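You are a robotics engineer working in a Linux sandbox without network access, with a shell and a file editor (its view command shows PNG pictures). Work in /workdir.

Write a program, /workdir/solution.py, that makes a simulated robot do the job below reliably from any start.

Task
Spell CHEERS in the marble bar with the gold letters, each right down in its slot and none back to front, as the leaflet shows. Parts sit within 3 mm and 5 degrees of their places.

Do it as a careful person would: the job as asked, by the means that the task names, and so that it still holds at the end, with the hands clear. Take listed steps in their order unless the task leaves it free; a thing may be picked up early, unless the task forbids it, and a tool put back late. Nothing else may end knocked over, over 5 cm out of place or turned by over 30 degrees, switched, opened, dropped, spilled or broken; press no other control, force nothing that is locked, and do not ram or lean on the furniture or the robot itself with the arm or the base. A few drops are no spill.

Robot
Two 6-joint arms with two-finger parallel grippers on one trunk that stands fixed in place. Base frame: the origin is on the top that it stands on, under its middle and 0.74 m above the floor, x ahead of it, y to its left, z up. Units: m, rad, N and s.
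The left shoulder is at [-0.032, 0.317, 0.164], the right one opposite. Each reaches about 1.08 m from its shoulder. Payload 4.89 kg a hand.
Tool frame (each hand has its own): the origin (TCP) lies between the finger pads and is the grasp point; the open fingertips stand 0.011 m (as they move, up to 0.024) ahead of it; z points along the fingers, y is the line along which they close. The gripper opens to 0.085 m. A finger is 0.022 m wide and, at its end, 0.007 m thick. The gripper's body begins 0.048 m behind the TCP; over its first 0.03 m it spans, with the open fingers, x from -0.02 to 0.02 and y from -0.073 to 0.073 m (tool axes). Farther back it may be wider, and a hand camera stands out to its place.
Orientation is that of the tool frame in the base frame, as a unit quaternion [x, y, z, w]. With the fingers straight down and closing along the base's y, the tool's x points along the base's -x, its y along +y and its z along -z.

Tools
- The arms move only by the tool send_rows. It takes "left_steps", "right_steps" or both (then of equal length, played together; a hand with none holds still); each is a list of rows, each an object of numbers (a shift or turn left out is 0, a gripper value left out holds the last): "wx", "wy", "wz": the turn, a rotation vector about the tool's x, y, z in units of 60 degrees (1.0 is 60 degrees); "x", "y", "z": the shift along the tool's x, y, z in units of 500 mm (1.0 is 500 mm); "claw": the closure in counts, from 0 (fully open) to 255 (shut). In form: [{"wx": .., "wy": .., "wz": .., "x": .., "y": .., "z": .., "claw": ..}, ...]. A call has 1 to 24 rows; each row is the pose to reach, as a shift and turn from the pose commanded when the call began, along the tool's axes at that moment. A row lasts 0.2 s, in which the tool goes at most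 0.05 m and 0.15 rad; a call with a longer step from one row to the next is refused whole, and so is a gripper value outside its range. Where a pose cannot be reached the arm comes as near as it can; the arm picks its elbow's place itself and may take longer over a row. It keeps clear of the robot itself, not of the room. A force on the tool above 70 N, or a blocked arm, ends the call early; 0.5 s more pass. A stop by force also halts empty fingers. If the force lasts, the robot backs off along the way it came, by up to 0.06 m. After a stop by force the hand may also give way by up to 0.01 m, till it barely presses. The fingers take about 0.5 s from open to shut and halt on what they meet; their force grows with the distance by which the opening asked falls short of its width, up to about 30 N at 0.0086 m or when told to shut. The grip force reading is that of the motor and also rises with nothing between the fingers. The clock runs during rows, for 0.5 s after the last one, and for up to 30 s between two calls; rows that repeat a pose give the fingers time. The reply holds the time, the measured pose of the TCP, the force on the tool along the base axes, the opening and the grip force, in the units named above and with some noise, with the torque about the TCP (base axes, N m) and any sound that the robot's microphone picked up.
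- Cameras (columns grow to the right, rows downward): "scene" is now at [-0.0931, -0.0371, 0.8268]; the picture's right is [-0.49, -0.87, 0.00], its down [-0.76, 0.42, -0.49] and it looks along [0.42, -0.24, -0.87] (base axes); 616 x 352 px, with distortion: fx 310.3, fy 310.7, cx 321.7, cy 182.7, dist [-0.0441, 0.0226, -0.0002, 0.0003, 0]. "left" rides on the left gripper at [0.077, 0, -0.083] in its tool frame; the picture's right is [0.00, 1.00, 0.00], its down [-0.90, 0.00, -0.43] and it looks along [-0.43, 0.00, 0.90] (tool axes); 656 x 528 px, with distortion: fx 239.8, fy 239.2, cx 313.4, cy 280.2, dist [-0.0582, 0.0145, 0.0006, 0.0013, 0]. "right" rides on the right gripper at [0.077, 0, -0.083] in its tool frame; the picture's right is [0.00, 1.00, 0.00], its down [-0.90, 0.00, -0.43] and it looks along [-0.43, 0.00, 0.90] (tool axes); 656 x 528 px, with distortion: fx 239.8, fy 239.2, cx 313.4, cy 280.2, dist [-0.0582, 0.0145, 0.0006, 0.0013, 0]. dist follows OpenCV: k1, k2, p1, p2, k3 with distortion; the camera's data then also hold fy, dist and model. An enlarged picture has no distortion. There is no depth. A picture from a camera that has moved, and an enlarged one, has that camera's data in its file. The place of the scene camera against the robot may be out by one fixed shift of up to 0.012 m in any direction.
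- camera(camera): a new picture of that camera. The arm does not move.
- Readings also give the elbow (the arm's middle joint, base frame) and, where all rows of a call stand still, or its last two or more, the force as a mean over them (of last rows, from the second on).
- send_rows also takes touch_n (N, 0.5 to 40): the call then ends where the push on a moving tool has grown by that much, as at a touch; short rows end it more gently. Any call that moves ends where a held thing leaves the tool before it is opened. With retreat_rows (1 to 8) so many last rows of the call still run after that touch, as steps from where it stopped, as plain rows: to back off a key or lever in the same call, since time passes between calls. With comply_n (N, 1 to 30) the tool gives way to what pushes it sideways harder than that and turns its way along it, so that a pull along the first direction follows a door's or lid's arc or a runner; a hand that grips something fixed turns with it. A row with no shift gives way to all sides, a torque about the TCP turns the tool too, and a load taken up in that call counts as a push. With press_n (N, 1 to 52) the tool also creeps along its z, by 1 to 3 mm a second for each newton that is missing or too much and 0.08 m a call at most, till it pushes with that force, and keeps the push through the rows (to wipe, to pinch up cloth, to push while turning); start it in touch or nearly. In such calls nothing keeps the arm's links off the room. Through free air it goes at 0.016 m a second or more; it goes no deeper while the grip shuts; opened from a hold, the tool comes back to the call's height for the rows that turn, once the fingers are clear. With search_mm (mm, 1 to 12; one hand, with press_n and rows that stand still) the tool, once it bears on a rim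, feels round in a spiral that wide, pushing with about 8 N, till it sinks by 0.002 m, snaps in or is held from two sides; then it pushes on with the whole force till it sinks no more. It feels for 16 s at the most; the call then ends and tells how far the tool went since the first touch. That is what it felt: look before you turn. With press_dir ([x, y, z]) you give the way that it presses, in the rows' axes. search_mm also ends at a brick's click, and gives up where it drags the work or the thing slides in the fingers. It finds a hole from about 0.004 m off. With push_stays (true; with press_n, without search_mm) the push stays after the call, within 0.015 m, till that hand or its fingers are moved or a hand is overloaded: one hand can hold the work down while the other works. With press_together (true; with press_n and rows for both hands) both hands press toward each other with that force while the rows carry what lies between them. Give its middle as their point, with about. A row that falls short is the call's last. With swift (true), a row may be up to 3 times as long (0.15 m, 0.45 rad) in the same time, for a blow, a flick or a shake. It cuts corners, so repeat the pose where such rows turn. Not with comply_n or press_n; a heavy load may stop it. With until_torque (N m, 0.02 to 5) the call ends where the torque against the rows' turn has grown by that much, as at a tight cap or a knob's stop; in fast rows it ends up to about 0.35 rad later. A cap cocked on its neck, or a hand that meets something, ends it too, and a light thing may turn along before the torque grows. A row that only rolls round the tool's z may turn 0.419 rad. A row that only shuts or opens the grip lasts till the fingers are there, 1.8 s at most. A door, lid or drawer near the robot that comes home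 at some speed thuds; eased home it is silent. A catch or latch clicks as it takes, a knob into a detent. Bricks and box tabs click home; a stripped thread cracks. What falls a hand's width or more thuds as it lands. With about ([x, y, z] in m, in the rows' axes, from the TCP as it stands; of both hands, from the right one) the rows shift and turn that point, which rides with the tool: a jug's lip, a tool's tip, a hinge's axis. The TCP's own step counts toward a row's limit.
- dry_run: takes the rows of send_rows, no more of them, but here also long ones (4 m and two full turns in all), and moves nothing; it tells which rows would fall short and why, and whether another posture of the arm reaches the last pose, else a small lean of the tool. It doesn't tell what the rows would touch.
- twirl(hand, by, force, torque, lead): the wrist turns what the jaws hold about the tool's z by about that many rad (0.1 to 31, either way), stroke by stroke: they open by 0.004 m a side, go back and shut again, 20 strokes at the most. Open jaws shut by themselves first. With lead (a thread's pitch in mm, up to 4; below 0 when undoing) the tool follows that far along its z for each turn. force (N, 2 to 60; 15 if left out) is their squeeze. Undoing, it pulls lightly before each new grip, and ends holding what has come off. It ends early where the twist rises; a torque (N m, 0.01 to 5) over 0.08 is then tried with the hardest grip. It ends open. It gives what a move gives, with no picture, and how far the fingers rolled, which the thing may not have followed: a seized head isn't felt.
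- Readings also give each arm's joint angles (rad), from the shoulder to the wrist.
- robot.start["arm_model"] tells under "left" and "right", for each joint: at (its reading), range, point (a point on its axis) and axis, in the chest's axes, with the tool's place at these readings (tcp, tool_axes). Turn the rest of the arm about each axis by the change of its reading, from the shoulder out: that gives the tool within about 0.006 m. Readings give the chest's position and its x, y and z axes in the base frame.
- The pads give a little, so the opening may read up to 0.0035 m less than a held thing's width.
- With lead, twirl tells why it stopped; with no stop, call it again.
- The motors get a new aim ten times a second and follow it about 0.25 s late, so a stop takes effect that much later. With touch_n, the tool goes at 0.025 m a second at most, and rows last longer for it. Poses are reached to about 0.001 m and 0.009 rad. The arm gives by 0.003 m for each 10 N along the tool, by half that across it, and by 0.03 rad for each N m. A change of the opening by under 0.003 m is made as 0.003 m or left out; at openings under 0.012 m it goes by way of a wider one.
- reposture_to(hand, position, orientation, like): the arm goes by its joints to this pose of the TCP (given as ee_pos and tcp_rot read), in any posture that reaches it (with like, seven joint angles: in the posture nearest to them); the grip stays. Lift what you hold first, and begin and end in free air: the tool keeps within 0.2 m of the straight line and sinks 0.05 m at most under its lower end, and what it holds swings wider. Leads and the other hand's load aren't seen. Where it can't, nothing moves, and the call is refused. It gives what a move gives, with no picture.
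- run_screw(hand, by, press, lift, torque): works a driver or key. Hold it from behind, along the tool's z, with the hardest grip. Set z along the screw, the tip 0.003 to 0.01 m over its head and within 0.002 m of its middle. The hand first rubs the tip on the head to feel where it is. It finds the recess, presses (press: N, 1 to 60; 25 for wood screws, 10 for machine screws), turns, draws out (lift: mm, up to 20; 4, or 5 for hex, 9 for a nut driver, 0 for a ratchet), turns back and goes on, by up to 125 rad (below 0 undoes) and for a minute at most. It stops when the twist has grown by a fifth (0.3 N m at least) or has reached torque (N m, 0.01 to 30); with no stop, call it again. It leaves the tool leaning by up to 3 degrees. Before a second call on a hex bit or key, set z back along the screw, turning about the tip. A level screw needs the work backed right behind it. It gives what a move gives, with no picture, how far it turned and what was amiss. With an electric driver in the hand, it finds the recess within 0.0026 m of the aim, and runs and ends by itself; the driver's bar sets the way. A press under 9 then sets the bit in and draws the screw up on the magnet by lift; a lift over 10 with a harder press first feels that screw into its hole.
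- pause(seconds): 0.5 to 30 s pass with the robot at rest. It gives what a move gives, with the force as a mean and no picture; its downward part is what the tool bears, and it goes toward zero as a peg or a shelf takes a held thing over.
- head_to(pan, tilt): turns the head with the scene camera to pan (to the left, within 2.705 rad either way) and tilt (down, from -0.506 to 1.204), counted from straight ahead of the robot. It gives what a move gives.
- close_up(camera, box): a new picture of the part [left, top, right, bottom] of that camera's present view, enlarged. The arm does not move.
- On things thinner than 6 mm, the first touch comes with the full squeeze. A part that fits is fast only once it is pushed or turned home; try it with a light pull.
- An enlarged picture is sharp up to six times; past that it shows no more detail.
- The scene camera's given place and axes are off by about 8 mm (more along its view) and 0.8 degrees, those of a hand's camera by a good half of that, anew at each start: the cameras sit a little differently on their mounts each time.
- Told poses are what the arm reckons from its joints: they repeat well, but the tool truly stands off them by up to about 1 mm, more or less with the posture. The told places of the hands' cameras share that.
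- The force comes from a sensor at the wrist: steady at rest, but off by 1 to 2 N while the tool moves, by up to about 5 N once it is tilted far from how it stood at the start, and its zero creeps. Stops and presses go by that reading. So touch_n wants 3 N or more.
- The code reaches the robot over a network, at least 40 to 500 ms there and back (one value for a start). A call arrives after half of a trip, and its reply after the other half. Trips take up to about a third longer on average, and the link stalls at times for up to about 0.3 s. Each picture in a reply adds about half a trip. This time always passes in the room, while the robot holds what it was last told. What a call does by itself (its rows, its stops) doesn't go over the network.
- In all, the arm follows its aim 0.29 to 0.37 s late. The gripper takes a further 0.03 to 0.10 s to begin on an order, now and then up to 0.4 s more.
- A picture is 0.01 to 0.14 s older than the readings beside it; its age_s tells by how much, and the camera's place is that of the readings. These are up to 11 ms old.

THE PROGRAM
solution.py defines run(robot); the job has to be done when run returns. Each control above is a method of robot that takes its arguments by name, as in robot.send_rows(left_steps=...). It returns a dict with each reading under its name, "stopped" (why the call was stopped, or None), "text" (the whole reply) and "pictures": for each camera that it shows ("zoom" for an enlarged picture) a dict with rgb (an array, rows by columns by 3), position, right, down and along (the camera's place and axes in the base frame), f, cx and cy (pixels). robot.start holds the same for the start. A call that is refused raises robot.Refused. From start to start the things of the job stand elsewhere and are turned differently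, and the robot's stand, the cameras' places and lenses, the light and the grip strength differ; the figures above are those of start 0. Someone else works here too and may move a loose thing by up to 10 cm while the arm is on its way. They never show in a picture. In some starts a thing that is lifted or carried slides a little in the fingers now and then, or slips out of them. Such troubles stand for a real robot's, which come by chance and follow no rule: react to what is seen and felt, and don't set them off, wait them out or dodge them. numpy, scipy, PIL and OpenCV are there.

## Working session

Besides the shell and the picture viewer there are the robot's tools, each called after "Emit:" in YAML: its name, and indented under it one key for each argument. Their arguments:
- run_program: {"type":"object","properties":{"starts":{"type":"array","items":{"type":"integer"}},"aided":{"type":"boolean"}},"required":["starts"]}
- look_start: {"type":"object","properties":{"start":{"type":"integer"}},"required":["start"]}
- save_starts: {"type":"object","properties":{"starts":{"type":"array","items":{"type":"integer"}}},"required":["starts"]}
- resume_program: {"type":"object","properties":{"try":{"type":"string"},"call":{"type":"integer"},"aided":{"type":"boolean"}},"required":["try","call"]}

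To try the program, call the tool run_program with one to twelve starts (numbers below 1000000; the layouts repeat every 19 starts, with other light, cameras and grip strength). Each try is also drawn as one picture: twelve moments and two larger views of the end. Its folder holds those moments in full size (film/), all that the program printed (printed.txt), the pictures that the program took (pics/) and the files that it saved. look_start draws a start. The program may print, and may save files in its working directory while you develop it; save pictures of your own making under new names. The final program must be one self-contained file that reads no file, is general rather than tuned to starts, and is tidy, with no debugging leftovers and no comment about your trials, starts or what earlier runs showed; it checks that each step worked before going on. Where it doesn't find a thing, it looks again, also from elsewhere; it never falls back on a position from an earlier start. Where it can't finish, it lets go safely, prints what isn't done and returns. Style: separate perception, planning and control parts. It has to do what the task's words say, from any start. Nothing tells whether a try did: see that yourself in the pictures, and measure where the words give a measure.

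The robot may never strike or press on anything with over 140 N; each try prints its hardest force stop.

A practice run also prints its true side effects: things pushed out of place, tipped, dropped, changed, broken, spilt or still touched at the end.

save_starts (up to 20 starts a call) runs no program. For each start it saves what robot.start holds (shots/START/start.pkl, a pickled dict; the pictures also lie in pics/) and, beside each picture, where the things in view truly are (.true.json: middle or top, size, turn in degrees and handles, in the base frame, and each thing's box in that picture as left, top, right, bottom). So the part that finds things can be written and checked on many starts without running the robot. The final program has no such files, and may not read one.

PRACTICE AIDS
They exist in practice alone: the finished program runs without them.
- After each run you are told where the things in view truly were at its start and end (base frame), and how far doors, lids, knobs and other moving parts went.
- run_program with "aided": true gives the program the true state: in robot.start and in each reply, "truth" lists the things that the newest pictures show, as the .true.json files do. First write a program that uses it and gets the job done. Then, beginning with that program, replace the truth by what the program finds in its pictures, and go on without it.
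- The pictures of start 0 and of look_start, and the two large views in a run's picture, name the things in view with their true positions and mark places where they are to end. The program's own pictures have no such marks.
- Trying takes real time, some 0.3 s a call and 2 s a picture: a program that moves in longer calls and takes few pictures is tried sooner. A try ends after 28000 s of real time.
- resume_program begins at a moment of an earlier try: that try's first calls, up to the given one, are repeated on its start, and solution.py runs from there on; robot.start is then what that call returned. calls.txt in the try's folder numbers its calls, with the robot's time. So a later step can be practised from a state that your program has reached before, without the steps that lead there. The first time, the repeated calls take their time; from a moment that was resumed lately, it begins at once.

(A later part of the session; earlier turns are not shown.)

View /workdir/m1.png

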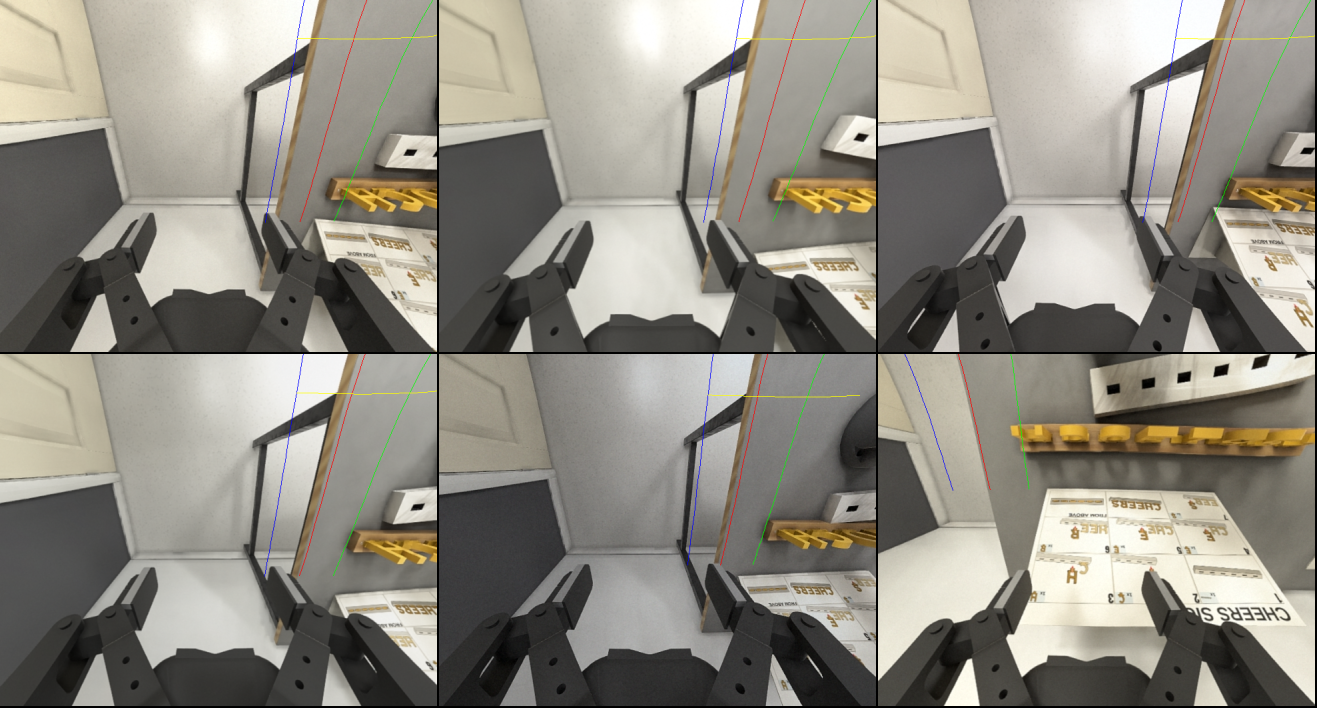

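```bash
cd /workdir && wc -l parts/* && cat parts/30_planning.py
```

```text
  127 parts/00_head.py
  128 parts/10_shapes.py
  425 parts/20_perception.py
  544 parts/30_planning.py
  632 parts/40_control.py
 1856 total


# ======================================================================
# Planning
# ======================================================================

DOWN = np.diag([-1.0, 1.0, -1.0])
CAMERA_MOUNT = np.array([0.077, 0.0, -0.083])  # In the tool's frame, as is the wrist.
WRIST = np.array([0.0, 0.0, -0.242])
WIDEST = 0.085
HEADROOM = 0.28        # Nothing on the table is taller.
BASE_RADIUS = 0.095    # What the hands leave free round an arm's base,
TRUNK_RADIUS = 0.065   # and round the foot of the trunk.
LIMB_RADIUS = 0.06
JOINT_MARGIN = 0.11
LANE = 0.165           # The wanted distance between the bar's slots and the rack's letters.
APPROACH = 0.065       # How far short of a grip the hand stops to look.

Grip = collections.namedtuple("Grip", "pose width opening")  # The pose is the tool's, in the thing's frame.


class Chain:
    """An arm's kinematics, from the robot's own description of it."""

    def __init__(self, model, chest, parking):
        self.used = [k for k, axis in enumerate(model["axis"]) if np.any(axis)]
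        self.axes = np.array([unit(chest[:3, :3] @ model["axis"][k]) for k in self.used])
        self.points = apply(chest, np.array(model["point"])[self.used])
        self.rest = np.array(model["at"])[self.used]
        self.limits = np.array(model["range"])[self.used]
        left, _, right = np.linalg.svd(np.array(model["tool_axes"]).T)
        self.tool = chest @ pose(left @ right, model["tcp"])
        self.base = self.points[0] * [1, 1, 0]
        self.parked = Posture(self, self.facing(parking), self.forward(self.facing(parking))[0], WIDEST)

    def forward(self, joints):
        """The tool's pose, and each joint's point and axis."""
        carried, points, axes = np.eye(4), [], []
        for point, axis, angle in zip(self.points, self.axes, joints - self.rest):
            points.append(apply(carried, point))
            axes.append(carried[:3, :3] @ axis)
            rotation = turn(axis * angle)
            carried = carried @ pose(rotation, point - rotation @ point)
        return carried @ self.tool, np.array(points), np.array(axes)

    def solve(self, goal, near=None):
        """The joint angles for a pose, next to given ones or else with the elbow up; None if out of reach."""
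        joints = self._seed(goal) if near is None else near.copy()
        for _ in range(25):
            tool, points, axes = self.forward(joints)
            error = np.r_[goal[:3, 3] - tool[:3, 3], tool[:3, :3] @ rotation_between(tool, goal)]
            if np.abs(error).max() < 2e-4:
                if near is None:
                    joints[-1] = wrap(joints[-1])
                return joints if self._leeway(joints, tool) > (0.03 if near is None else 0) else None
            jacobian = np.hstack([np.cross(axes, tool[:3, 3] - points), axes])
            step = np.linalg.solve(jacobian @ jacobian.T + 1e-5 * np.eye(6), jacobian @ error)
            joints += step / max(1, np.abs(step).max() / 0.4)
        return None

    def _leeway(self, joints, tool):
        """Roughly the angle that is left before a joint nears its end, or the posture a singular one."""
        ends = np.minimum(joints - self.limits[:, 0], self.limits[:, 1] - joints).min() - JOINT_MARGIN
        return min(ends, joints[4] - 0.27, np.linalg.norm((apply(tool, WRIST) - self.base)[:2]) / 0.155 - 1)

    def _seed(self, goal):
        joints = self.facing(0.0)
        wrist, wanted = (apply(place, WRIST) - self.base for place in (self.forward(joints)[0], goal))
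        aside = np.arcsin(np.clip(wrist[1] / np.hypot(*wanted[:2]), -0.9, 0.9))
        joints = self.facing(np.arctan2(wanted[1], wanted[0]) - aside)
        across = self.forward(joints)[0][:3, :3].T @ goal[:3, :3]
        roll = np.arctan2(across[1, 0] - across[0, 1], across[0, 0] + across[1, 1])
        joints[-1] += roll * np.sign(self.axes[-1] @ self.tool[:3, 2])
        return joints

    def facing(self, azimuth):
        """A folded posture with the fingers down, well above the table, that faces this way."""
        return np.array([azimuth * self.axes[0, 2], -0.2, 1.6, 1.4, np.pi / 2, 0.0])

    def limbs(self, joints):
        """The middles of balls that fill the arm: from the shoulder to the wrist."""
        tool, points, _ = self.forward(joints)
        aside = points[1] - points[0]
        corners = np.vstack([points[0] + 0.4 * aside, points[0] + 1.15 * aside, points[1], points[2] + aside,
                             points[2:5], apply(tool, [WRIST, (0, 0, -0.17)])])
        return np.vstack([np.linspace(start, end, count + 1)[1:] for start, end, count
                          in zip(corners, corners[1:], (3, 1, 9, 3, 9, 3, 3, 2))])

    def column(self):
        """The middles of balls that fill the arm's base."""
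        return self.base + np.outer(np.linspace(0, 0.19, 6), UP)


def fingertip(opening):
    """How far the fingertips stand ahead of the TCP."""
    return 0.024 - 0.013 * (max(opening - 0.01, 0) / 0.075) ** 2


@functools.lru_cache(maxsize=64)
def hand_points(opening):
    """Points that fill the gripper and its camera, in the tool's frame."""
    tip, inner = fingertip(opening), opening / 2
    finger = np.vstack([box_points((-0.011, inner, tip - 0.006), (0.011, inner + 0.007, tip), 0.006),
                        box_points((-0.011, inner, tip - 0.042), (0.011, inner + 0.012, tip - 0.008), 0.007),
                        box_points((-0.0135, inner, tip - 0.06), (0.0135, inner + 0.031, tip - 0.042), 0.01),
                        box_points((-0.0195, 0.03, -0.092), (0.0195, 0.068, -0.052), 0.014)])
    return np.vstack([finger, finger * [1, -1, 1],
                      box_points((-0.02, -0.03, -0.075), (0.02, 0.03, -0.05), 0.014),
                      box_points((-0.04, -0.036, -0.13), (0.04, 0.036, -0.075), 0.02),
                      box_points((-0.054, -0.019, -0.122), (-0.04, 0.019, -0.082), 0.014),
                      box_points((0.045, -0.02, -0.118), (0.097, 0.02, -0.081), 0.014)])


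class Posture:
    """The space that an arm takes up: the middles of balls along its limbs, and points in its hand."""

    def __init__(self, chain, joints, tool, opening):
        self.chain, self.tool = chain, tool
        self.limbs = chain.limbs(joints)
        self.hand = apply(tool, hand_points(round(opening, 3)))


def block(frame, low, high):
    """A box as its six bounding planes."""
    normals = np.vstack([frame[:3, :3].T, -frame[:3, :3].T])
    return np.column_stack([normals, -normals @ frame[:3, 3] - np.r_[high, np.negative(low)]])


def letter_blocks(place):
    half = THICKNESS / 2
    return [block(place, (-FOOT_HALF, -half, 0), (FOOT_HALF, half, LETTER_HEIGHT)),
            block(place, (-TAB_HALF, -half, -TAB_LENGTH), (TAB_HALF, half, 0))]


def block_distance(blocks, points):
    """How near the points come to the blocks; below zero inside."""
    planes = np.reshape(blocks, (-1, 6, 4)).transpose(1, 0, 2)
    beyond = planes[..., :3] @ points.T + planes[..., 3:]
    return (np.linalg.norm(np.maximum(beyond, 0), axis=0) + np.minimum(beyond.max(axis=0), 0)).min(initial=1.0)


def base_distance(chains, points):
    """How near the points come to the arms' bases and the trunk's foot."""
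    posts = [(chain.base, BASE_RADIUS, 0.26) for chain in chains] + [(np.zeros(3), TRUNK_RADIUS, 0.1)]
    return min(np.maximum(np.linalg.norm(points[:, :2] - middle[:2], axis=1) - radius, points[:, 2] - top).min()
               for middle, radius, top in posts)


class Scene:
    """What has been seen on the table."""

    def __init__(self, chains):
        self.chains = chains
        self.bar = None
        self.row, self.row_length = None, 0.0
        self.letters = []
        self.spelt = {}  # The letters that sit in the bar, by their slots.

    @property
    def free(self):
        return [index for index in range(len(WORD)) if index not in self.spelt]

    def partner(self, chain):
        return self.chains[1 - self.chains.index(chain)]

    def others(self, letter):
        return [other for other in self.letters if other is not letter]

    def move_bar(self, bar):
        for letter in self.spelt.values():
            letter.pose = bar @ inverse(self.bar) @ letter.pose
        self.bar = bar

    def rack_block(self):
        half = np.array([self.row_length / 2 + 0.02, RACK_WIDTH / 2])
        return block(self.row, (*-half, -1), (*half, 0))

    def bar_block(self):
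        return block(self.bar, (*-BAR_SIZE[:2] / 2, -1), (*BAR_SIZE[:2] / 2, 0))

    def surroundings(self):
        """The hands go low only between the robot and the rack, or a letter behind it; the rest may be in use."""
        far, top = 2.0, HEADROOM - RACK_HEIGHT
        slope = self.row @ pose(rot_x(-0.34), (0, 0.04, 0))
        free = max([0] + [apply(inverse(slope) @ letter.pose, letter.shape.skin)[:, 1].max() + 0.015
                          for letter in self.letters])
        behind = block(self.row, (-far, 0, -1), (far, far, top))
        behind[4] = block(slope, (-far, free, -far), (far, far, far))[4]
        end = self.row_length / 2 + 0.165
        return [behind, block(self.row, (-far, 0.35, -1), (far, far, far)),
                block(self.row, (-far, -0.125, -1), (-end, far, 0.16 - RACK_HEIGHT))]

    def room(self, chain, other=None, without=None, with_bar=True):
        """The room for one arm, with the other in a given posture or else parked."""
        other = other or self.partner(chain).parked
        if self.row is None:
            return Room(chain, other, [], floor=HEADROOM)
        blocks = self.surroundings() + [self.rack_block()]
        if not self.letters:
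            half = np.array([self.row_length / 2, THICKNESS / 2])
            blocks.append(block(self.row, (*-half, 0), (*half, LETTER_HEIGHT)))
        if with_bar:
            blocks.append(self.bar_block())
        for letter in self.others(without):
            if with_bar or letter not in self.spelt.values():
                blocks += letter_blocks(letter.pose)
        return Room(chain, other, blocks)


class Room:
    """What one arm keeps off: blocks, a floor, its own body and the other arm."""

    def __init__(self, chain, other, blocks, floor=0.0):
        self.chain, self.other = chain, other
        self.blocks = np.array(blocks)
        self.floor = floor

    def clearance(self, tool, joints, opening, load=None):
        """The least distance of the hand, its load and the arm from the things; -1 if they meet the robot."""
        own, other = Posture(self.chain, joints, tool, opening), self.other
        points = own.hand if load is None else np.vstack([own.hand, apply(tool, load)])
        if (base_distance((own.chain, other.chain), points) < -0.005
                or cdist(own.limbs, other.limbs).min() < 2 * LIMB_RADIUS + 0.01
                or cdist(own.hand[::3], np.vstack([own.limbs[:13], other.limbs])).min() < LIMB_RADIUS + 0.027
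                or cdist(other.hand[::3], own.limbs).min() < LIMB_RADIUS + 0.027):
            return -1.0
        return min(block_distance(self.blocks, points), points[:, 2].min() - self.floor,
                   block_distance(self.blocks, own.limbs) - LIMB_RADIUS,
                   own.limbs[13:, 2].min() - LIMB_RADIUS - self.floor,
                   cdist(points[::3], other.hand[::3]).min() - 0.01)

    def fits_hand(self, tool, opening):
        """A quick first test that leaves out the arms."""
        hand = apply(tool, hand_points(opening)[::3])
        return base_distance((self.chain, self.other.chain), hand) > -0.005 and block_distance(self.blocks, hand) > 0

    def in_sight(self, tool, points):
        """Whether the robot's body leaves the hand's camera a free view of these points."""
        body = np.vstack([self.chain.limbs(self.chain.solve(tool))[:25], self.other.limbs,
                          self.chain.column(), self.other.chain.column()])
        lines = np.linspace(apply(tool, CAMERA_MOUNT)[None], points, 20).reshape(-1, 3)
        return cdist(lines, body).min() > LIMB_RADIUS + 0.012

    def allows(self, path, opening, margin, load=None, joints=None):
        """Whether the arm can follow a path of close poses and keep a margin all the way."""
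        for tool in path:
            joints = self.chain.solve(tool, joints)
            if joints is None or self.clearance(tool, joints, opening, load) < margin:
                return False
        return True


def routes(room, start, joints, goal, opening, load=None, detours=(), margin=0.015):
    """Lists of waypoints to the goal that keep clear of the room: by the given detours, then ever higher."""
    chain = room.chain
    goal_joints = chain.solve(goal)
    if goal_joints is None:
        return
    margin = min(margin, room.clearance(goal, goal_joints, opening, load))
    if margin < 0:
        return
    at_start = room.clearance(start, joints, opening, load)
    low, high = sorted((start[2, 3], goal[2, 3]))
    heights = (0, high, high + 0.03, high + 0.07, low + 0.06, low + 0.13, high + 0.13, high + 0.22)
    overs = [[at_height(end, max(height, end[2, 3])) for end in (start, goal)] for height in heights]
    for ends, arced in [*itertools.product(detours, [False]), *itertools.product(overs[:6], [False]),
                        *itertools.product(overs, [True]), *itertools.product(overs[6:], [False])]:
        first, last = chain.solve(ends[0], joints), chain.solve(ends[1], goal_joints)
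        if first is None or last is None:
            continue
        # The joints say which way round the hand turns.
        shares = np.linspace(0, 1, 2 + int(np.abs(last - first).max() / 0.4))[1:-1]
        sweep = [chain.forward(first + share * (last - first))[0] for share in shares]
        if not arced:
            for tool, share in zip(sweep, shares):
                tool[:3, 3] = ends[0][:3, 3] + share * (ends[1][:3, 3] - ends[0][:3, 3])
        # A hand that starts close to something may stay that close only while it leaves.
        leaving, onward = steps_between(start, ends[0], 0.02, 0.15), [*sweep, ends[1], goal]
        if (room.allows(leaving, opening, min(margin, at_start) - 0.001, load, joints)
                and room.allows(steps_along(ends[0], onward, 0.02, 0.15), opening,
                                max(min(margin, at_start) - 0.001, min(margin, 0.004) - 0.001), load, first)):
            yield [ends[0], *onward]


def lanes(row, start, goal):
    """Detours that carry a letter low along the near side of the rack, instead of over its letters.

    They leave that side early if they can, to keep away from what stands beyond the rack's end.
    """
    first, last = (apply(inverse(row), end[:3, 3])[0] for end in (start, goal))
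    sides = ((0.07, 0, 0), (0.05, 0, 0), (0.04, 0.005, 0.3), (0.03, 0.02, 0.3), (0.03, 0.02, 0.5))
    for share, (offset, rise, lean) in itertools.product((0.5, 0.7, 1), sides):
        height = start[2, 3] + rise - row[2, 3]
        yield [pose(turn(-lean * row[:3, 0]) @ end[:3, :3], apply(row, (along, -offset, height)))
               for end, along in ((start, first), (goal, first + share * (last - first)))]


def viewpoint(target, distance, yaw, lean=0.0, azimuth=0.0):
    """The tool's pose whose camera has the target straight ahead, with the fingers leaning towards an azimuth."""
    rotation = turn(-lean * rot_z(azimuth)[:, 1]) @ rot_z(yaw) @ DOWN
    return pose(rotation, target - rotation @ (CAMERA_MOUNT + distance * UP))


def face_viewpoints(place, distances):
    """Viewpoints on the front of what stands at a place, the squarest first, and then on its back."""
    target = apply(place, (0, 0, 0.04))
    normal = heading(place) + np.pi / 2
    sides = sorted(itertools.product(np.arange(-1.0, 1.1, 0.25), (0.65, 0.85, 1.05), (0, np.pi)),
                   key=lambda side: side[2] - np.cos(side[0]) * np.sin(min(side[1], 0.85)))
    for (swing, lean, back), roll, distance in itertools.product(sides, (0, 0.7, -0.7), distances):
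        azimuth = normal + swing + back
        yield viewpoint(target, distance, azimuth + roll, lean, azimuth)


def viewpoints_round(target):
    """Sets of viewpoints that look down on a point from different sides."""
    for azimuth, lean in ((0, 0), (-np.pi / 2, 0.55), (np.pi / 2, 0.55), (np.pi, 0.4), (0, 0.4)):
        yield [viewpoint(target, distance, yaw, lean, azimuth + swing)
               for swing in (0, 0.5, -0.5) for distance in (0.3, 0.38) for yaw in (0, 1.5, -1.5, 3)]


def face_grips(shape, leans=(0, 0.2, -0.2, 0.4, -0.4, 0.6, -0.6, 0.85, -0.85)):
    """Grips that pinch a letter's faces from its top, and leave its foot free."""
    pad = box_points((-0.011, 0, 0.034), (0.011, 0, 0.071), 0.002)
    x = max(np.linspace(-0.012, 0.012, 5),
            key=lambda x: (shape.distance(pad + (x, 0, 0)) < 0).mean() * (1 - abs(x) / 0.03))
    return [Grip(pose(rot_y(lean) @ rot_z(yaw) @ DOWN, (x, 0, 0.056)), THICKNESS, 0.036)
            for lean in leans for yaw in (np.pi, 0)]


def foot_grips(place):
    """Grips that pinch the faces of a letter's foot from above, and leave its top free."""
    down = np.arctan2(place[2, 0], place[2, 2])
    for back, lean in itertools.product((0.008, 0.02, 0.034), down + np.array([0, 0.3, -0.3, 0.6, -0.6, 0.9, -0.9])):
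        if np.cos(lean) < 0.6:
            middle = (back * np.sin(lean), 0, 0.001) if abs(np.sin(lean)) > 0.7 else (0, 0, -min(back, 0.014))
            for yaw in (np.pi, 0):
                yield Grip(pose(rot_y(lean) @ rot_z(yaw) @ DOWN, middle), THICKNESS, 0.026)


def crosswise_grips(place, lean, x, z, width):
    """The two grips that pinch a lying letter from side to side, with the fingertips low beside a point of it."""
    side = -np.sign(place[2, 1]) or 1.0
    ahead = np.array([0, side * np.cos(lean), np.sin(lean)])
    depth = THICKNESS / 2 - 0.002 - 0.011 * abs(ahead[2])
    for closing in np.outer((1, -1), (1, 0, 0)):
        tool = pose(np.column_stack([np.cross(closing, ahead), closing, ahead]), (x, side * depth, z))
        yield Grip(tool @ shift(z=-fingertip(width)), width, width + 0.009)


def edge_grips(place):
    """Grips that pinch a lying letter across its foot or its tab, and leave the glyph free."""
    for lean in (0, 0.3, -0.3, 0.55, -0.5):
        yield from crosswise_grips(place, lean, 0, FOOT_HEIGHT / 2 + 0.004 * np.tan(lean), 2 * FOOT_HALF)
        if lean > -0.5:
            along = -0.003 - 0.011 / np.cos(lean) - max(0, -np.tan(lean)) * (THICKNESS - 0.005)
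            yield from crosswise_grips(place, lean, 0, along, 2 * TAB_HALF)


def glyph_grips(letter):
    """Grips that pinch a lying letter across its glyph, where it meets the middles of both pads."""
    x, _, z = letter.shape.edge_points.T
    for lean, level in itertools.product((0, 0.3, -0.3), (0.042, 0.058, 0.025, 0.069)):
        met, beside = (x[np.abs(z - level) < half] for half in (0.006, 0.014))
        if np.ptp(beside) < np.ptp(met) + 0.003:
            middle = (met.min() + met.max()) / 2
            yield from crosswise_grips(letter.pose, lean, middle, level + 0.004 * np.tan(lean), np.ptp(met))


def can_pinch(room, place, grip, margin=0.0015):
    """Whether the hand can come at this grip on a thing at a place, and lift it."""
    tool = place @ grip.pose
    path = [tool @ shift(z=-back) for back in (0, APPROACH / 2, APPROACH, 0)] + [shift(z=0.05) @ tool]
    return room.allows(path, grip.opening, margin)


def can_put_in(room, slot, grip, play):
    """Whether a letter that is held by this grip can go into a slot, even if it turns a little in the fingers."""
    return all(can_pinch(room, slot, grip._replace(pose=grip.pose @ pose(rot_y(angle)))) for angle in {0, play, -play})


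def ways_to_take(scene, letter, slot):
    """An arm's chain, a grip to pick the letter up with, and whether that grip also serves to put it in its slot.

    The right arm stands by the rack, so it had best do the putting in, and the left one the helping.
    """
    rooms = [scene.room(chain, without=letter) for chain in scene.chains]
    for room, play, grip in itertools.product(rooms[::-1], (0.25, 0), face_grips(letter.shape)):
        if can_pinch(room, letter.pose, grip) and can_put_in(room, slot, grip, play):
            yield room.chain, grip, True
    for room, grip in itertools.product(rooms, [*foot_grips(letter.pose), *edge_grips(letter.pose)]):
        if can_pinch(room, letter.pose, grip):
            if next(meetings(scene, room.chain, letter, inverse(grip.pose), slot), None) is not None:
                yield room.chain, grip, False


def ways_to_lay(scene, letter):
    """An arm's chain, a grip on an awkwardly lying letter, and poses to lay it in so that its foot can be pinched."""
    rooms = [scene.room(chain, without=letter) for chain in scene.chains]
    lane = at_height(bar_goal(scene), THICKNESS / 2) @ shift(y=LANE / 2)
    flat = pose(rot_x(np.copysign(np.pi / 2, letter.pose[2, 1]))) @ shift(z=-0.03)
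    places = [lane @ pose(rot_z(way * np.pi / 2), (x, y, 0)) @ flat
              for y in (0.003, 0.012) for x in (0.08, 0, 0.14, -0.06) for way in (1, -1)]
    places = [place for place in places if np.any(np.greater(gap(place, letter.pose), (0.03, 0.2)))
              and can_pinch(rooms[0], place, next(edge_grips(place)))]
    for room, grip in itertools.product(rooms, [*glyph_grips(letter), *edge_grips(letter.pose)]):
        if can_pinch(room, letter.pose, grip):
            reached = [place for place in places if can_pinch(room, place, grip)]
            if reached:
                yield room.chain, grip, reached


def pushing_places(letter, direction):
    """Poses just clear of the letter from which the shut fingers push it this way, the most central first."""
    points = hand_points(0)[hand_points(0)[:, 2] > -0.03]
    margins = np.where(points[:, 2] > fingertip(0) - 0.007, 0.003, 0.0005)
    middle = apply(letter.pose, letter.shape.core.mean(axis=0))
    frame = pose(rot_z(np.arctan2(direction[1], direction[0])), middle * (1, 1, 0))
    leans = [(0, 0, 0), (0, 0.35, 0), (0.35, 0, 0), (-0.35, 0, 0), (0, 0.7, 0), (0.6, 0.3, 0), (-0.6, 0.3, 0)]
    steps = np.outer(np.arange(-0.08, 0.06, 0.003), direction)
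    for aside, lean, level, yaw in itertools.product(sorted(np.linspace(-0.04, 0.04, 11), key=abs), leans,
                                                     (0, BAR_SIZE[2]), (0, np.pi / 2)):
        tool = frame @ pose(turn(lean) @ rot_z(yaw) @ DOWN, (0, aside, level + 0.006 + 0.006 * np.linalg.norm(lean)))
        tool = tool @ shift(z=-fingertip(0))
        swept = apply(inverse(letter.pose), apply(tool, points) + steps[:, None])
        distances = letter.shape.distance(swept.reshape(-1, 3)).reshape(len(steps), -1)
        clear = np.all(distances > margins, axis=1)
        for k in np.flatnonzero(clear[:-1] & ~clear[1:])[::-1]:
            if distances[k:k + 6].min() < -0.003:
                yield from (shift(*steps[k]) @ tool @ pose(rot_z(roll)) for roll in (0, np.pi))


def shoves(scene, letter):
    """Ways to push a letter into the open, the best first: an arm's chain, and the hand's first and last pose."""
    rooms = [scene.room(chain, without=letter) for chain in scene.chains]
    skin = apply(letter.pose, letter.shape.skin)
    lane = apply(bar_goal(scene), (0, LANE / 2, 0))
    grips = [*face_grips(letter.shape), *foot_grips(letter.pose), *edge_grips(letter.pose), *glyph_grips(letter)]

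    def space(step):
        return min(block_distance(rooms[0].blocks, skin + step), base_distance(scene.chains, skin + step), 0.02)

    def cost(step):
        middle = letter.middle + step
        astray = max(np.linalg.norm(middle - lane), 0.12)
        cramped = max(0.15 - base_distance(scene.chains, middle[None]), 0)
        return 0.1 * np.linalg.norm(step) + 0.15 * astray + 0.8 * cramped - space(step)

    def pinchable(step):
        places = [shift(*step + error * unit(step)) @ letter.pose for error in (0.008, -0.008)]
        return any(all(room.fits_hand(place @ grip.pose, grip.opening) and can_pinch(room, place, grip)
                       for place in places) for room in rooms for grip in grips)

    @functools.cache
    def starts(angle):
        return [(room, start) for start in pushing_places(letter, rot_z(angle)[:, 0]) for room in rooms
                if room.fits_hand(start, 0) and room.allows([start, start @ shift(z=-APPROACH)], 0, 0.002)]

    pushes = [(angle, length * rot_z(angle)[:, 0])
              for angle in heading(scene.row) + np.arange(16) * np.pi / 8 for length in (0.03, 0.06, 0.1, 0.16)]
    pushes = sorted((push for push in pushes
                     if min(space(share * push[1]) for share in np.linspace(0, 1, 8)) > min(space(0), 0) - 0.001),
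                    key=lambda push: cost(push[1]))
    for angle, step in itertools.chain((push for push in pushes if starts(push[0]) and pinchable(push[1])), pushes):
        for room, start in starts(angle)[:40]:
            end = shift(*step + 0.006 * unit(step)) @ start
            if room.allows(steps_between(start, end, 0.01, 1), 0, 0.002):
                yield room.chain, start, end


def taking_grips(scene, taker, letter, slot):
    """The grips with which an arm can put the letter in its slot, those with some play first."""
    room = scene.room(taker, without=letter)
    grips = [grip for grip in face_grips(letter.shape) if can_put_in(room, slot, grip, 0)]
    return sorted(grips, key=lambda grip: not can_put_in(room, slot, grip, 0.25))


def meetings(scene, giver, letter, hold, slot):
    """Poses of the letter at which one hand can hold it out to the other."""
    taker = scene.partner(giver)
    giving_room = scene.room(giver, without=letter)
    for grip in taking_grips(scene, taker, letter, slot):
        # The hands come in like the arms of a V.
        down, across = unit(grip.pose[:3, 2] + hold[2, :3]), unit(grip.pose[:3, 2] - hold[2, :3])
        for swing, rise, along in itertools.product((0, 0.5, -0.5), (0.19, 0.24), (-0.12, 0.0, -0.22)):
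            towards = rot_z(swing) @ unit(giver.base - taker.base)
            rotation = (np.column_stack([towards, np.cross(-UP, towards), -UP])
                        @ np.array([across, np.cross(down, across), down]))
            middle = (giver.base + taker.base) / 2 + along * unit(scene.chains[0].base - scene.chains[1].base)
            middle += rise * UP - (apply(inverse(scene.row), middle)[1] + 0.06) * scene.row[:3, 1]
            place = pose(rotation, middle) @ shift(z=-0.03)
            tool = place @ inverse(hold)
            if giving_room.allows([tool, tool @ shift(z=-APPROACH)], 0.06, 0.015):
                posture = Posture(giver, giver.solve(tool), tool, 0.04)
                if can_pinch(scene.room(taker, posture, letter), place, grip, 0.004):
                    yield place


def bar_goal(scene):
    """Where the bar lies well: along the rack, with room beside it and its last slot clear of the right arm."""
    goal = at_height(scene.row @ shift(y=-LANE), BAR_SIZE[2])
    along, across, _ = apply(inverse(goal), scene.chains[-1].base)
    return goal @ shift(x=along - np.sqrt(max(0.18 ** 2 - across ** 2, 0)) - SLOT_PLACES[-1])


def bar_lies_well(scene):
    slots = np.array([slot_pose(scene.bar, index)[:3, 3] for index in scene.free])
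    along, across, _ = apply(inverse(scene.row), slots).T
    last = apply(inverse(bar_goal(scene)), slots[-1])[0] - SLOT_PLACES[-1]
    return np.all(np.abs(across + LANE) < 0.025) and abs(last) < 0.01


def dragged(bar, index, targets):
    """The bar's poses as one of its slots is drawn through these points and the rest trails."""
    trail = 0.3 * np.sign(-SLOT_PLACES[index])
    poses = [bar]
    for step in steps_along(pose(None, slot_pose(bar, index)[:3, 3]), [pose(None, t) for t in targets], 0.01, 1):
        held = slot_pose(poses[-1], index)
        aside = apply(inverse(held), step[:3, 3])[1]
        poses.append(pose(rot_z(heading(held) - aside / trail), step[:3, 3]) @ shift(x=-SLOT_PLACES[index]))
    return poses


def bar_drags(scene):
    """Ways to slide the bar nearer to its goal, the best first: a slot, a loose grip on its wall, and the bar's poses."""
    goal = bar_goal(scene)
    outline = box_points((*-BAR_SIZE[:2] / 2, -0.01), (*BAR_SIZE[:2] / 2, -0.01), 0.02)
    wall = (BAR_SIZE[1] - SLOT_SIZE[1]) / 2

    def miss(bar):
        return sum(gap(slot_pose(bar, index), slot_pose(goal, index))[0] for index in (0, -1))

    drags = []
    for index, straight in itertools.product(scene.free, (0, 0.3, 0.6, 0.9)):
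        start, end = slot_pose(scene.bar, index)[:3, 3], slot_pose(goal, index)[:3, 3]
        poses = dragged(scene.bar, index, [start + straight * goal[:3, 0] * (goal[:3, 0] @ (end - start)), end])
        points = np.vstack([apply(place, outline) for place in poses[1:]])
        room = min(block_distance([scene.rack_block()], points), base_distance(scene.chains, points) + 0.015, 0.003)
        if miss(poses[-1]) < miss(scene.bar) - 0.005:
            drags.append((miss(poses[-1]) - 10 * room - 0.3 * abs(SLOT_PLACES[index]), index, poses))
    for _, index, poses in sorted(drags, key=lambda drag: drag[0]):
        for side, yaw in itertools.product((-1, 1), (np.pi, 0)):
            middle = (SLOT_PLACES[index], side * (BAR_SIZE[1] - wall) / 2, fingertip(wall) - 0.0075)
            yield index, Grip(pose(rot_z(yaw) @ DOWN, middle), wall, wall + 0.005), poses
```

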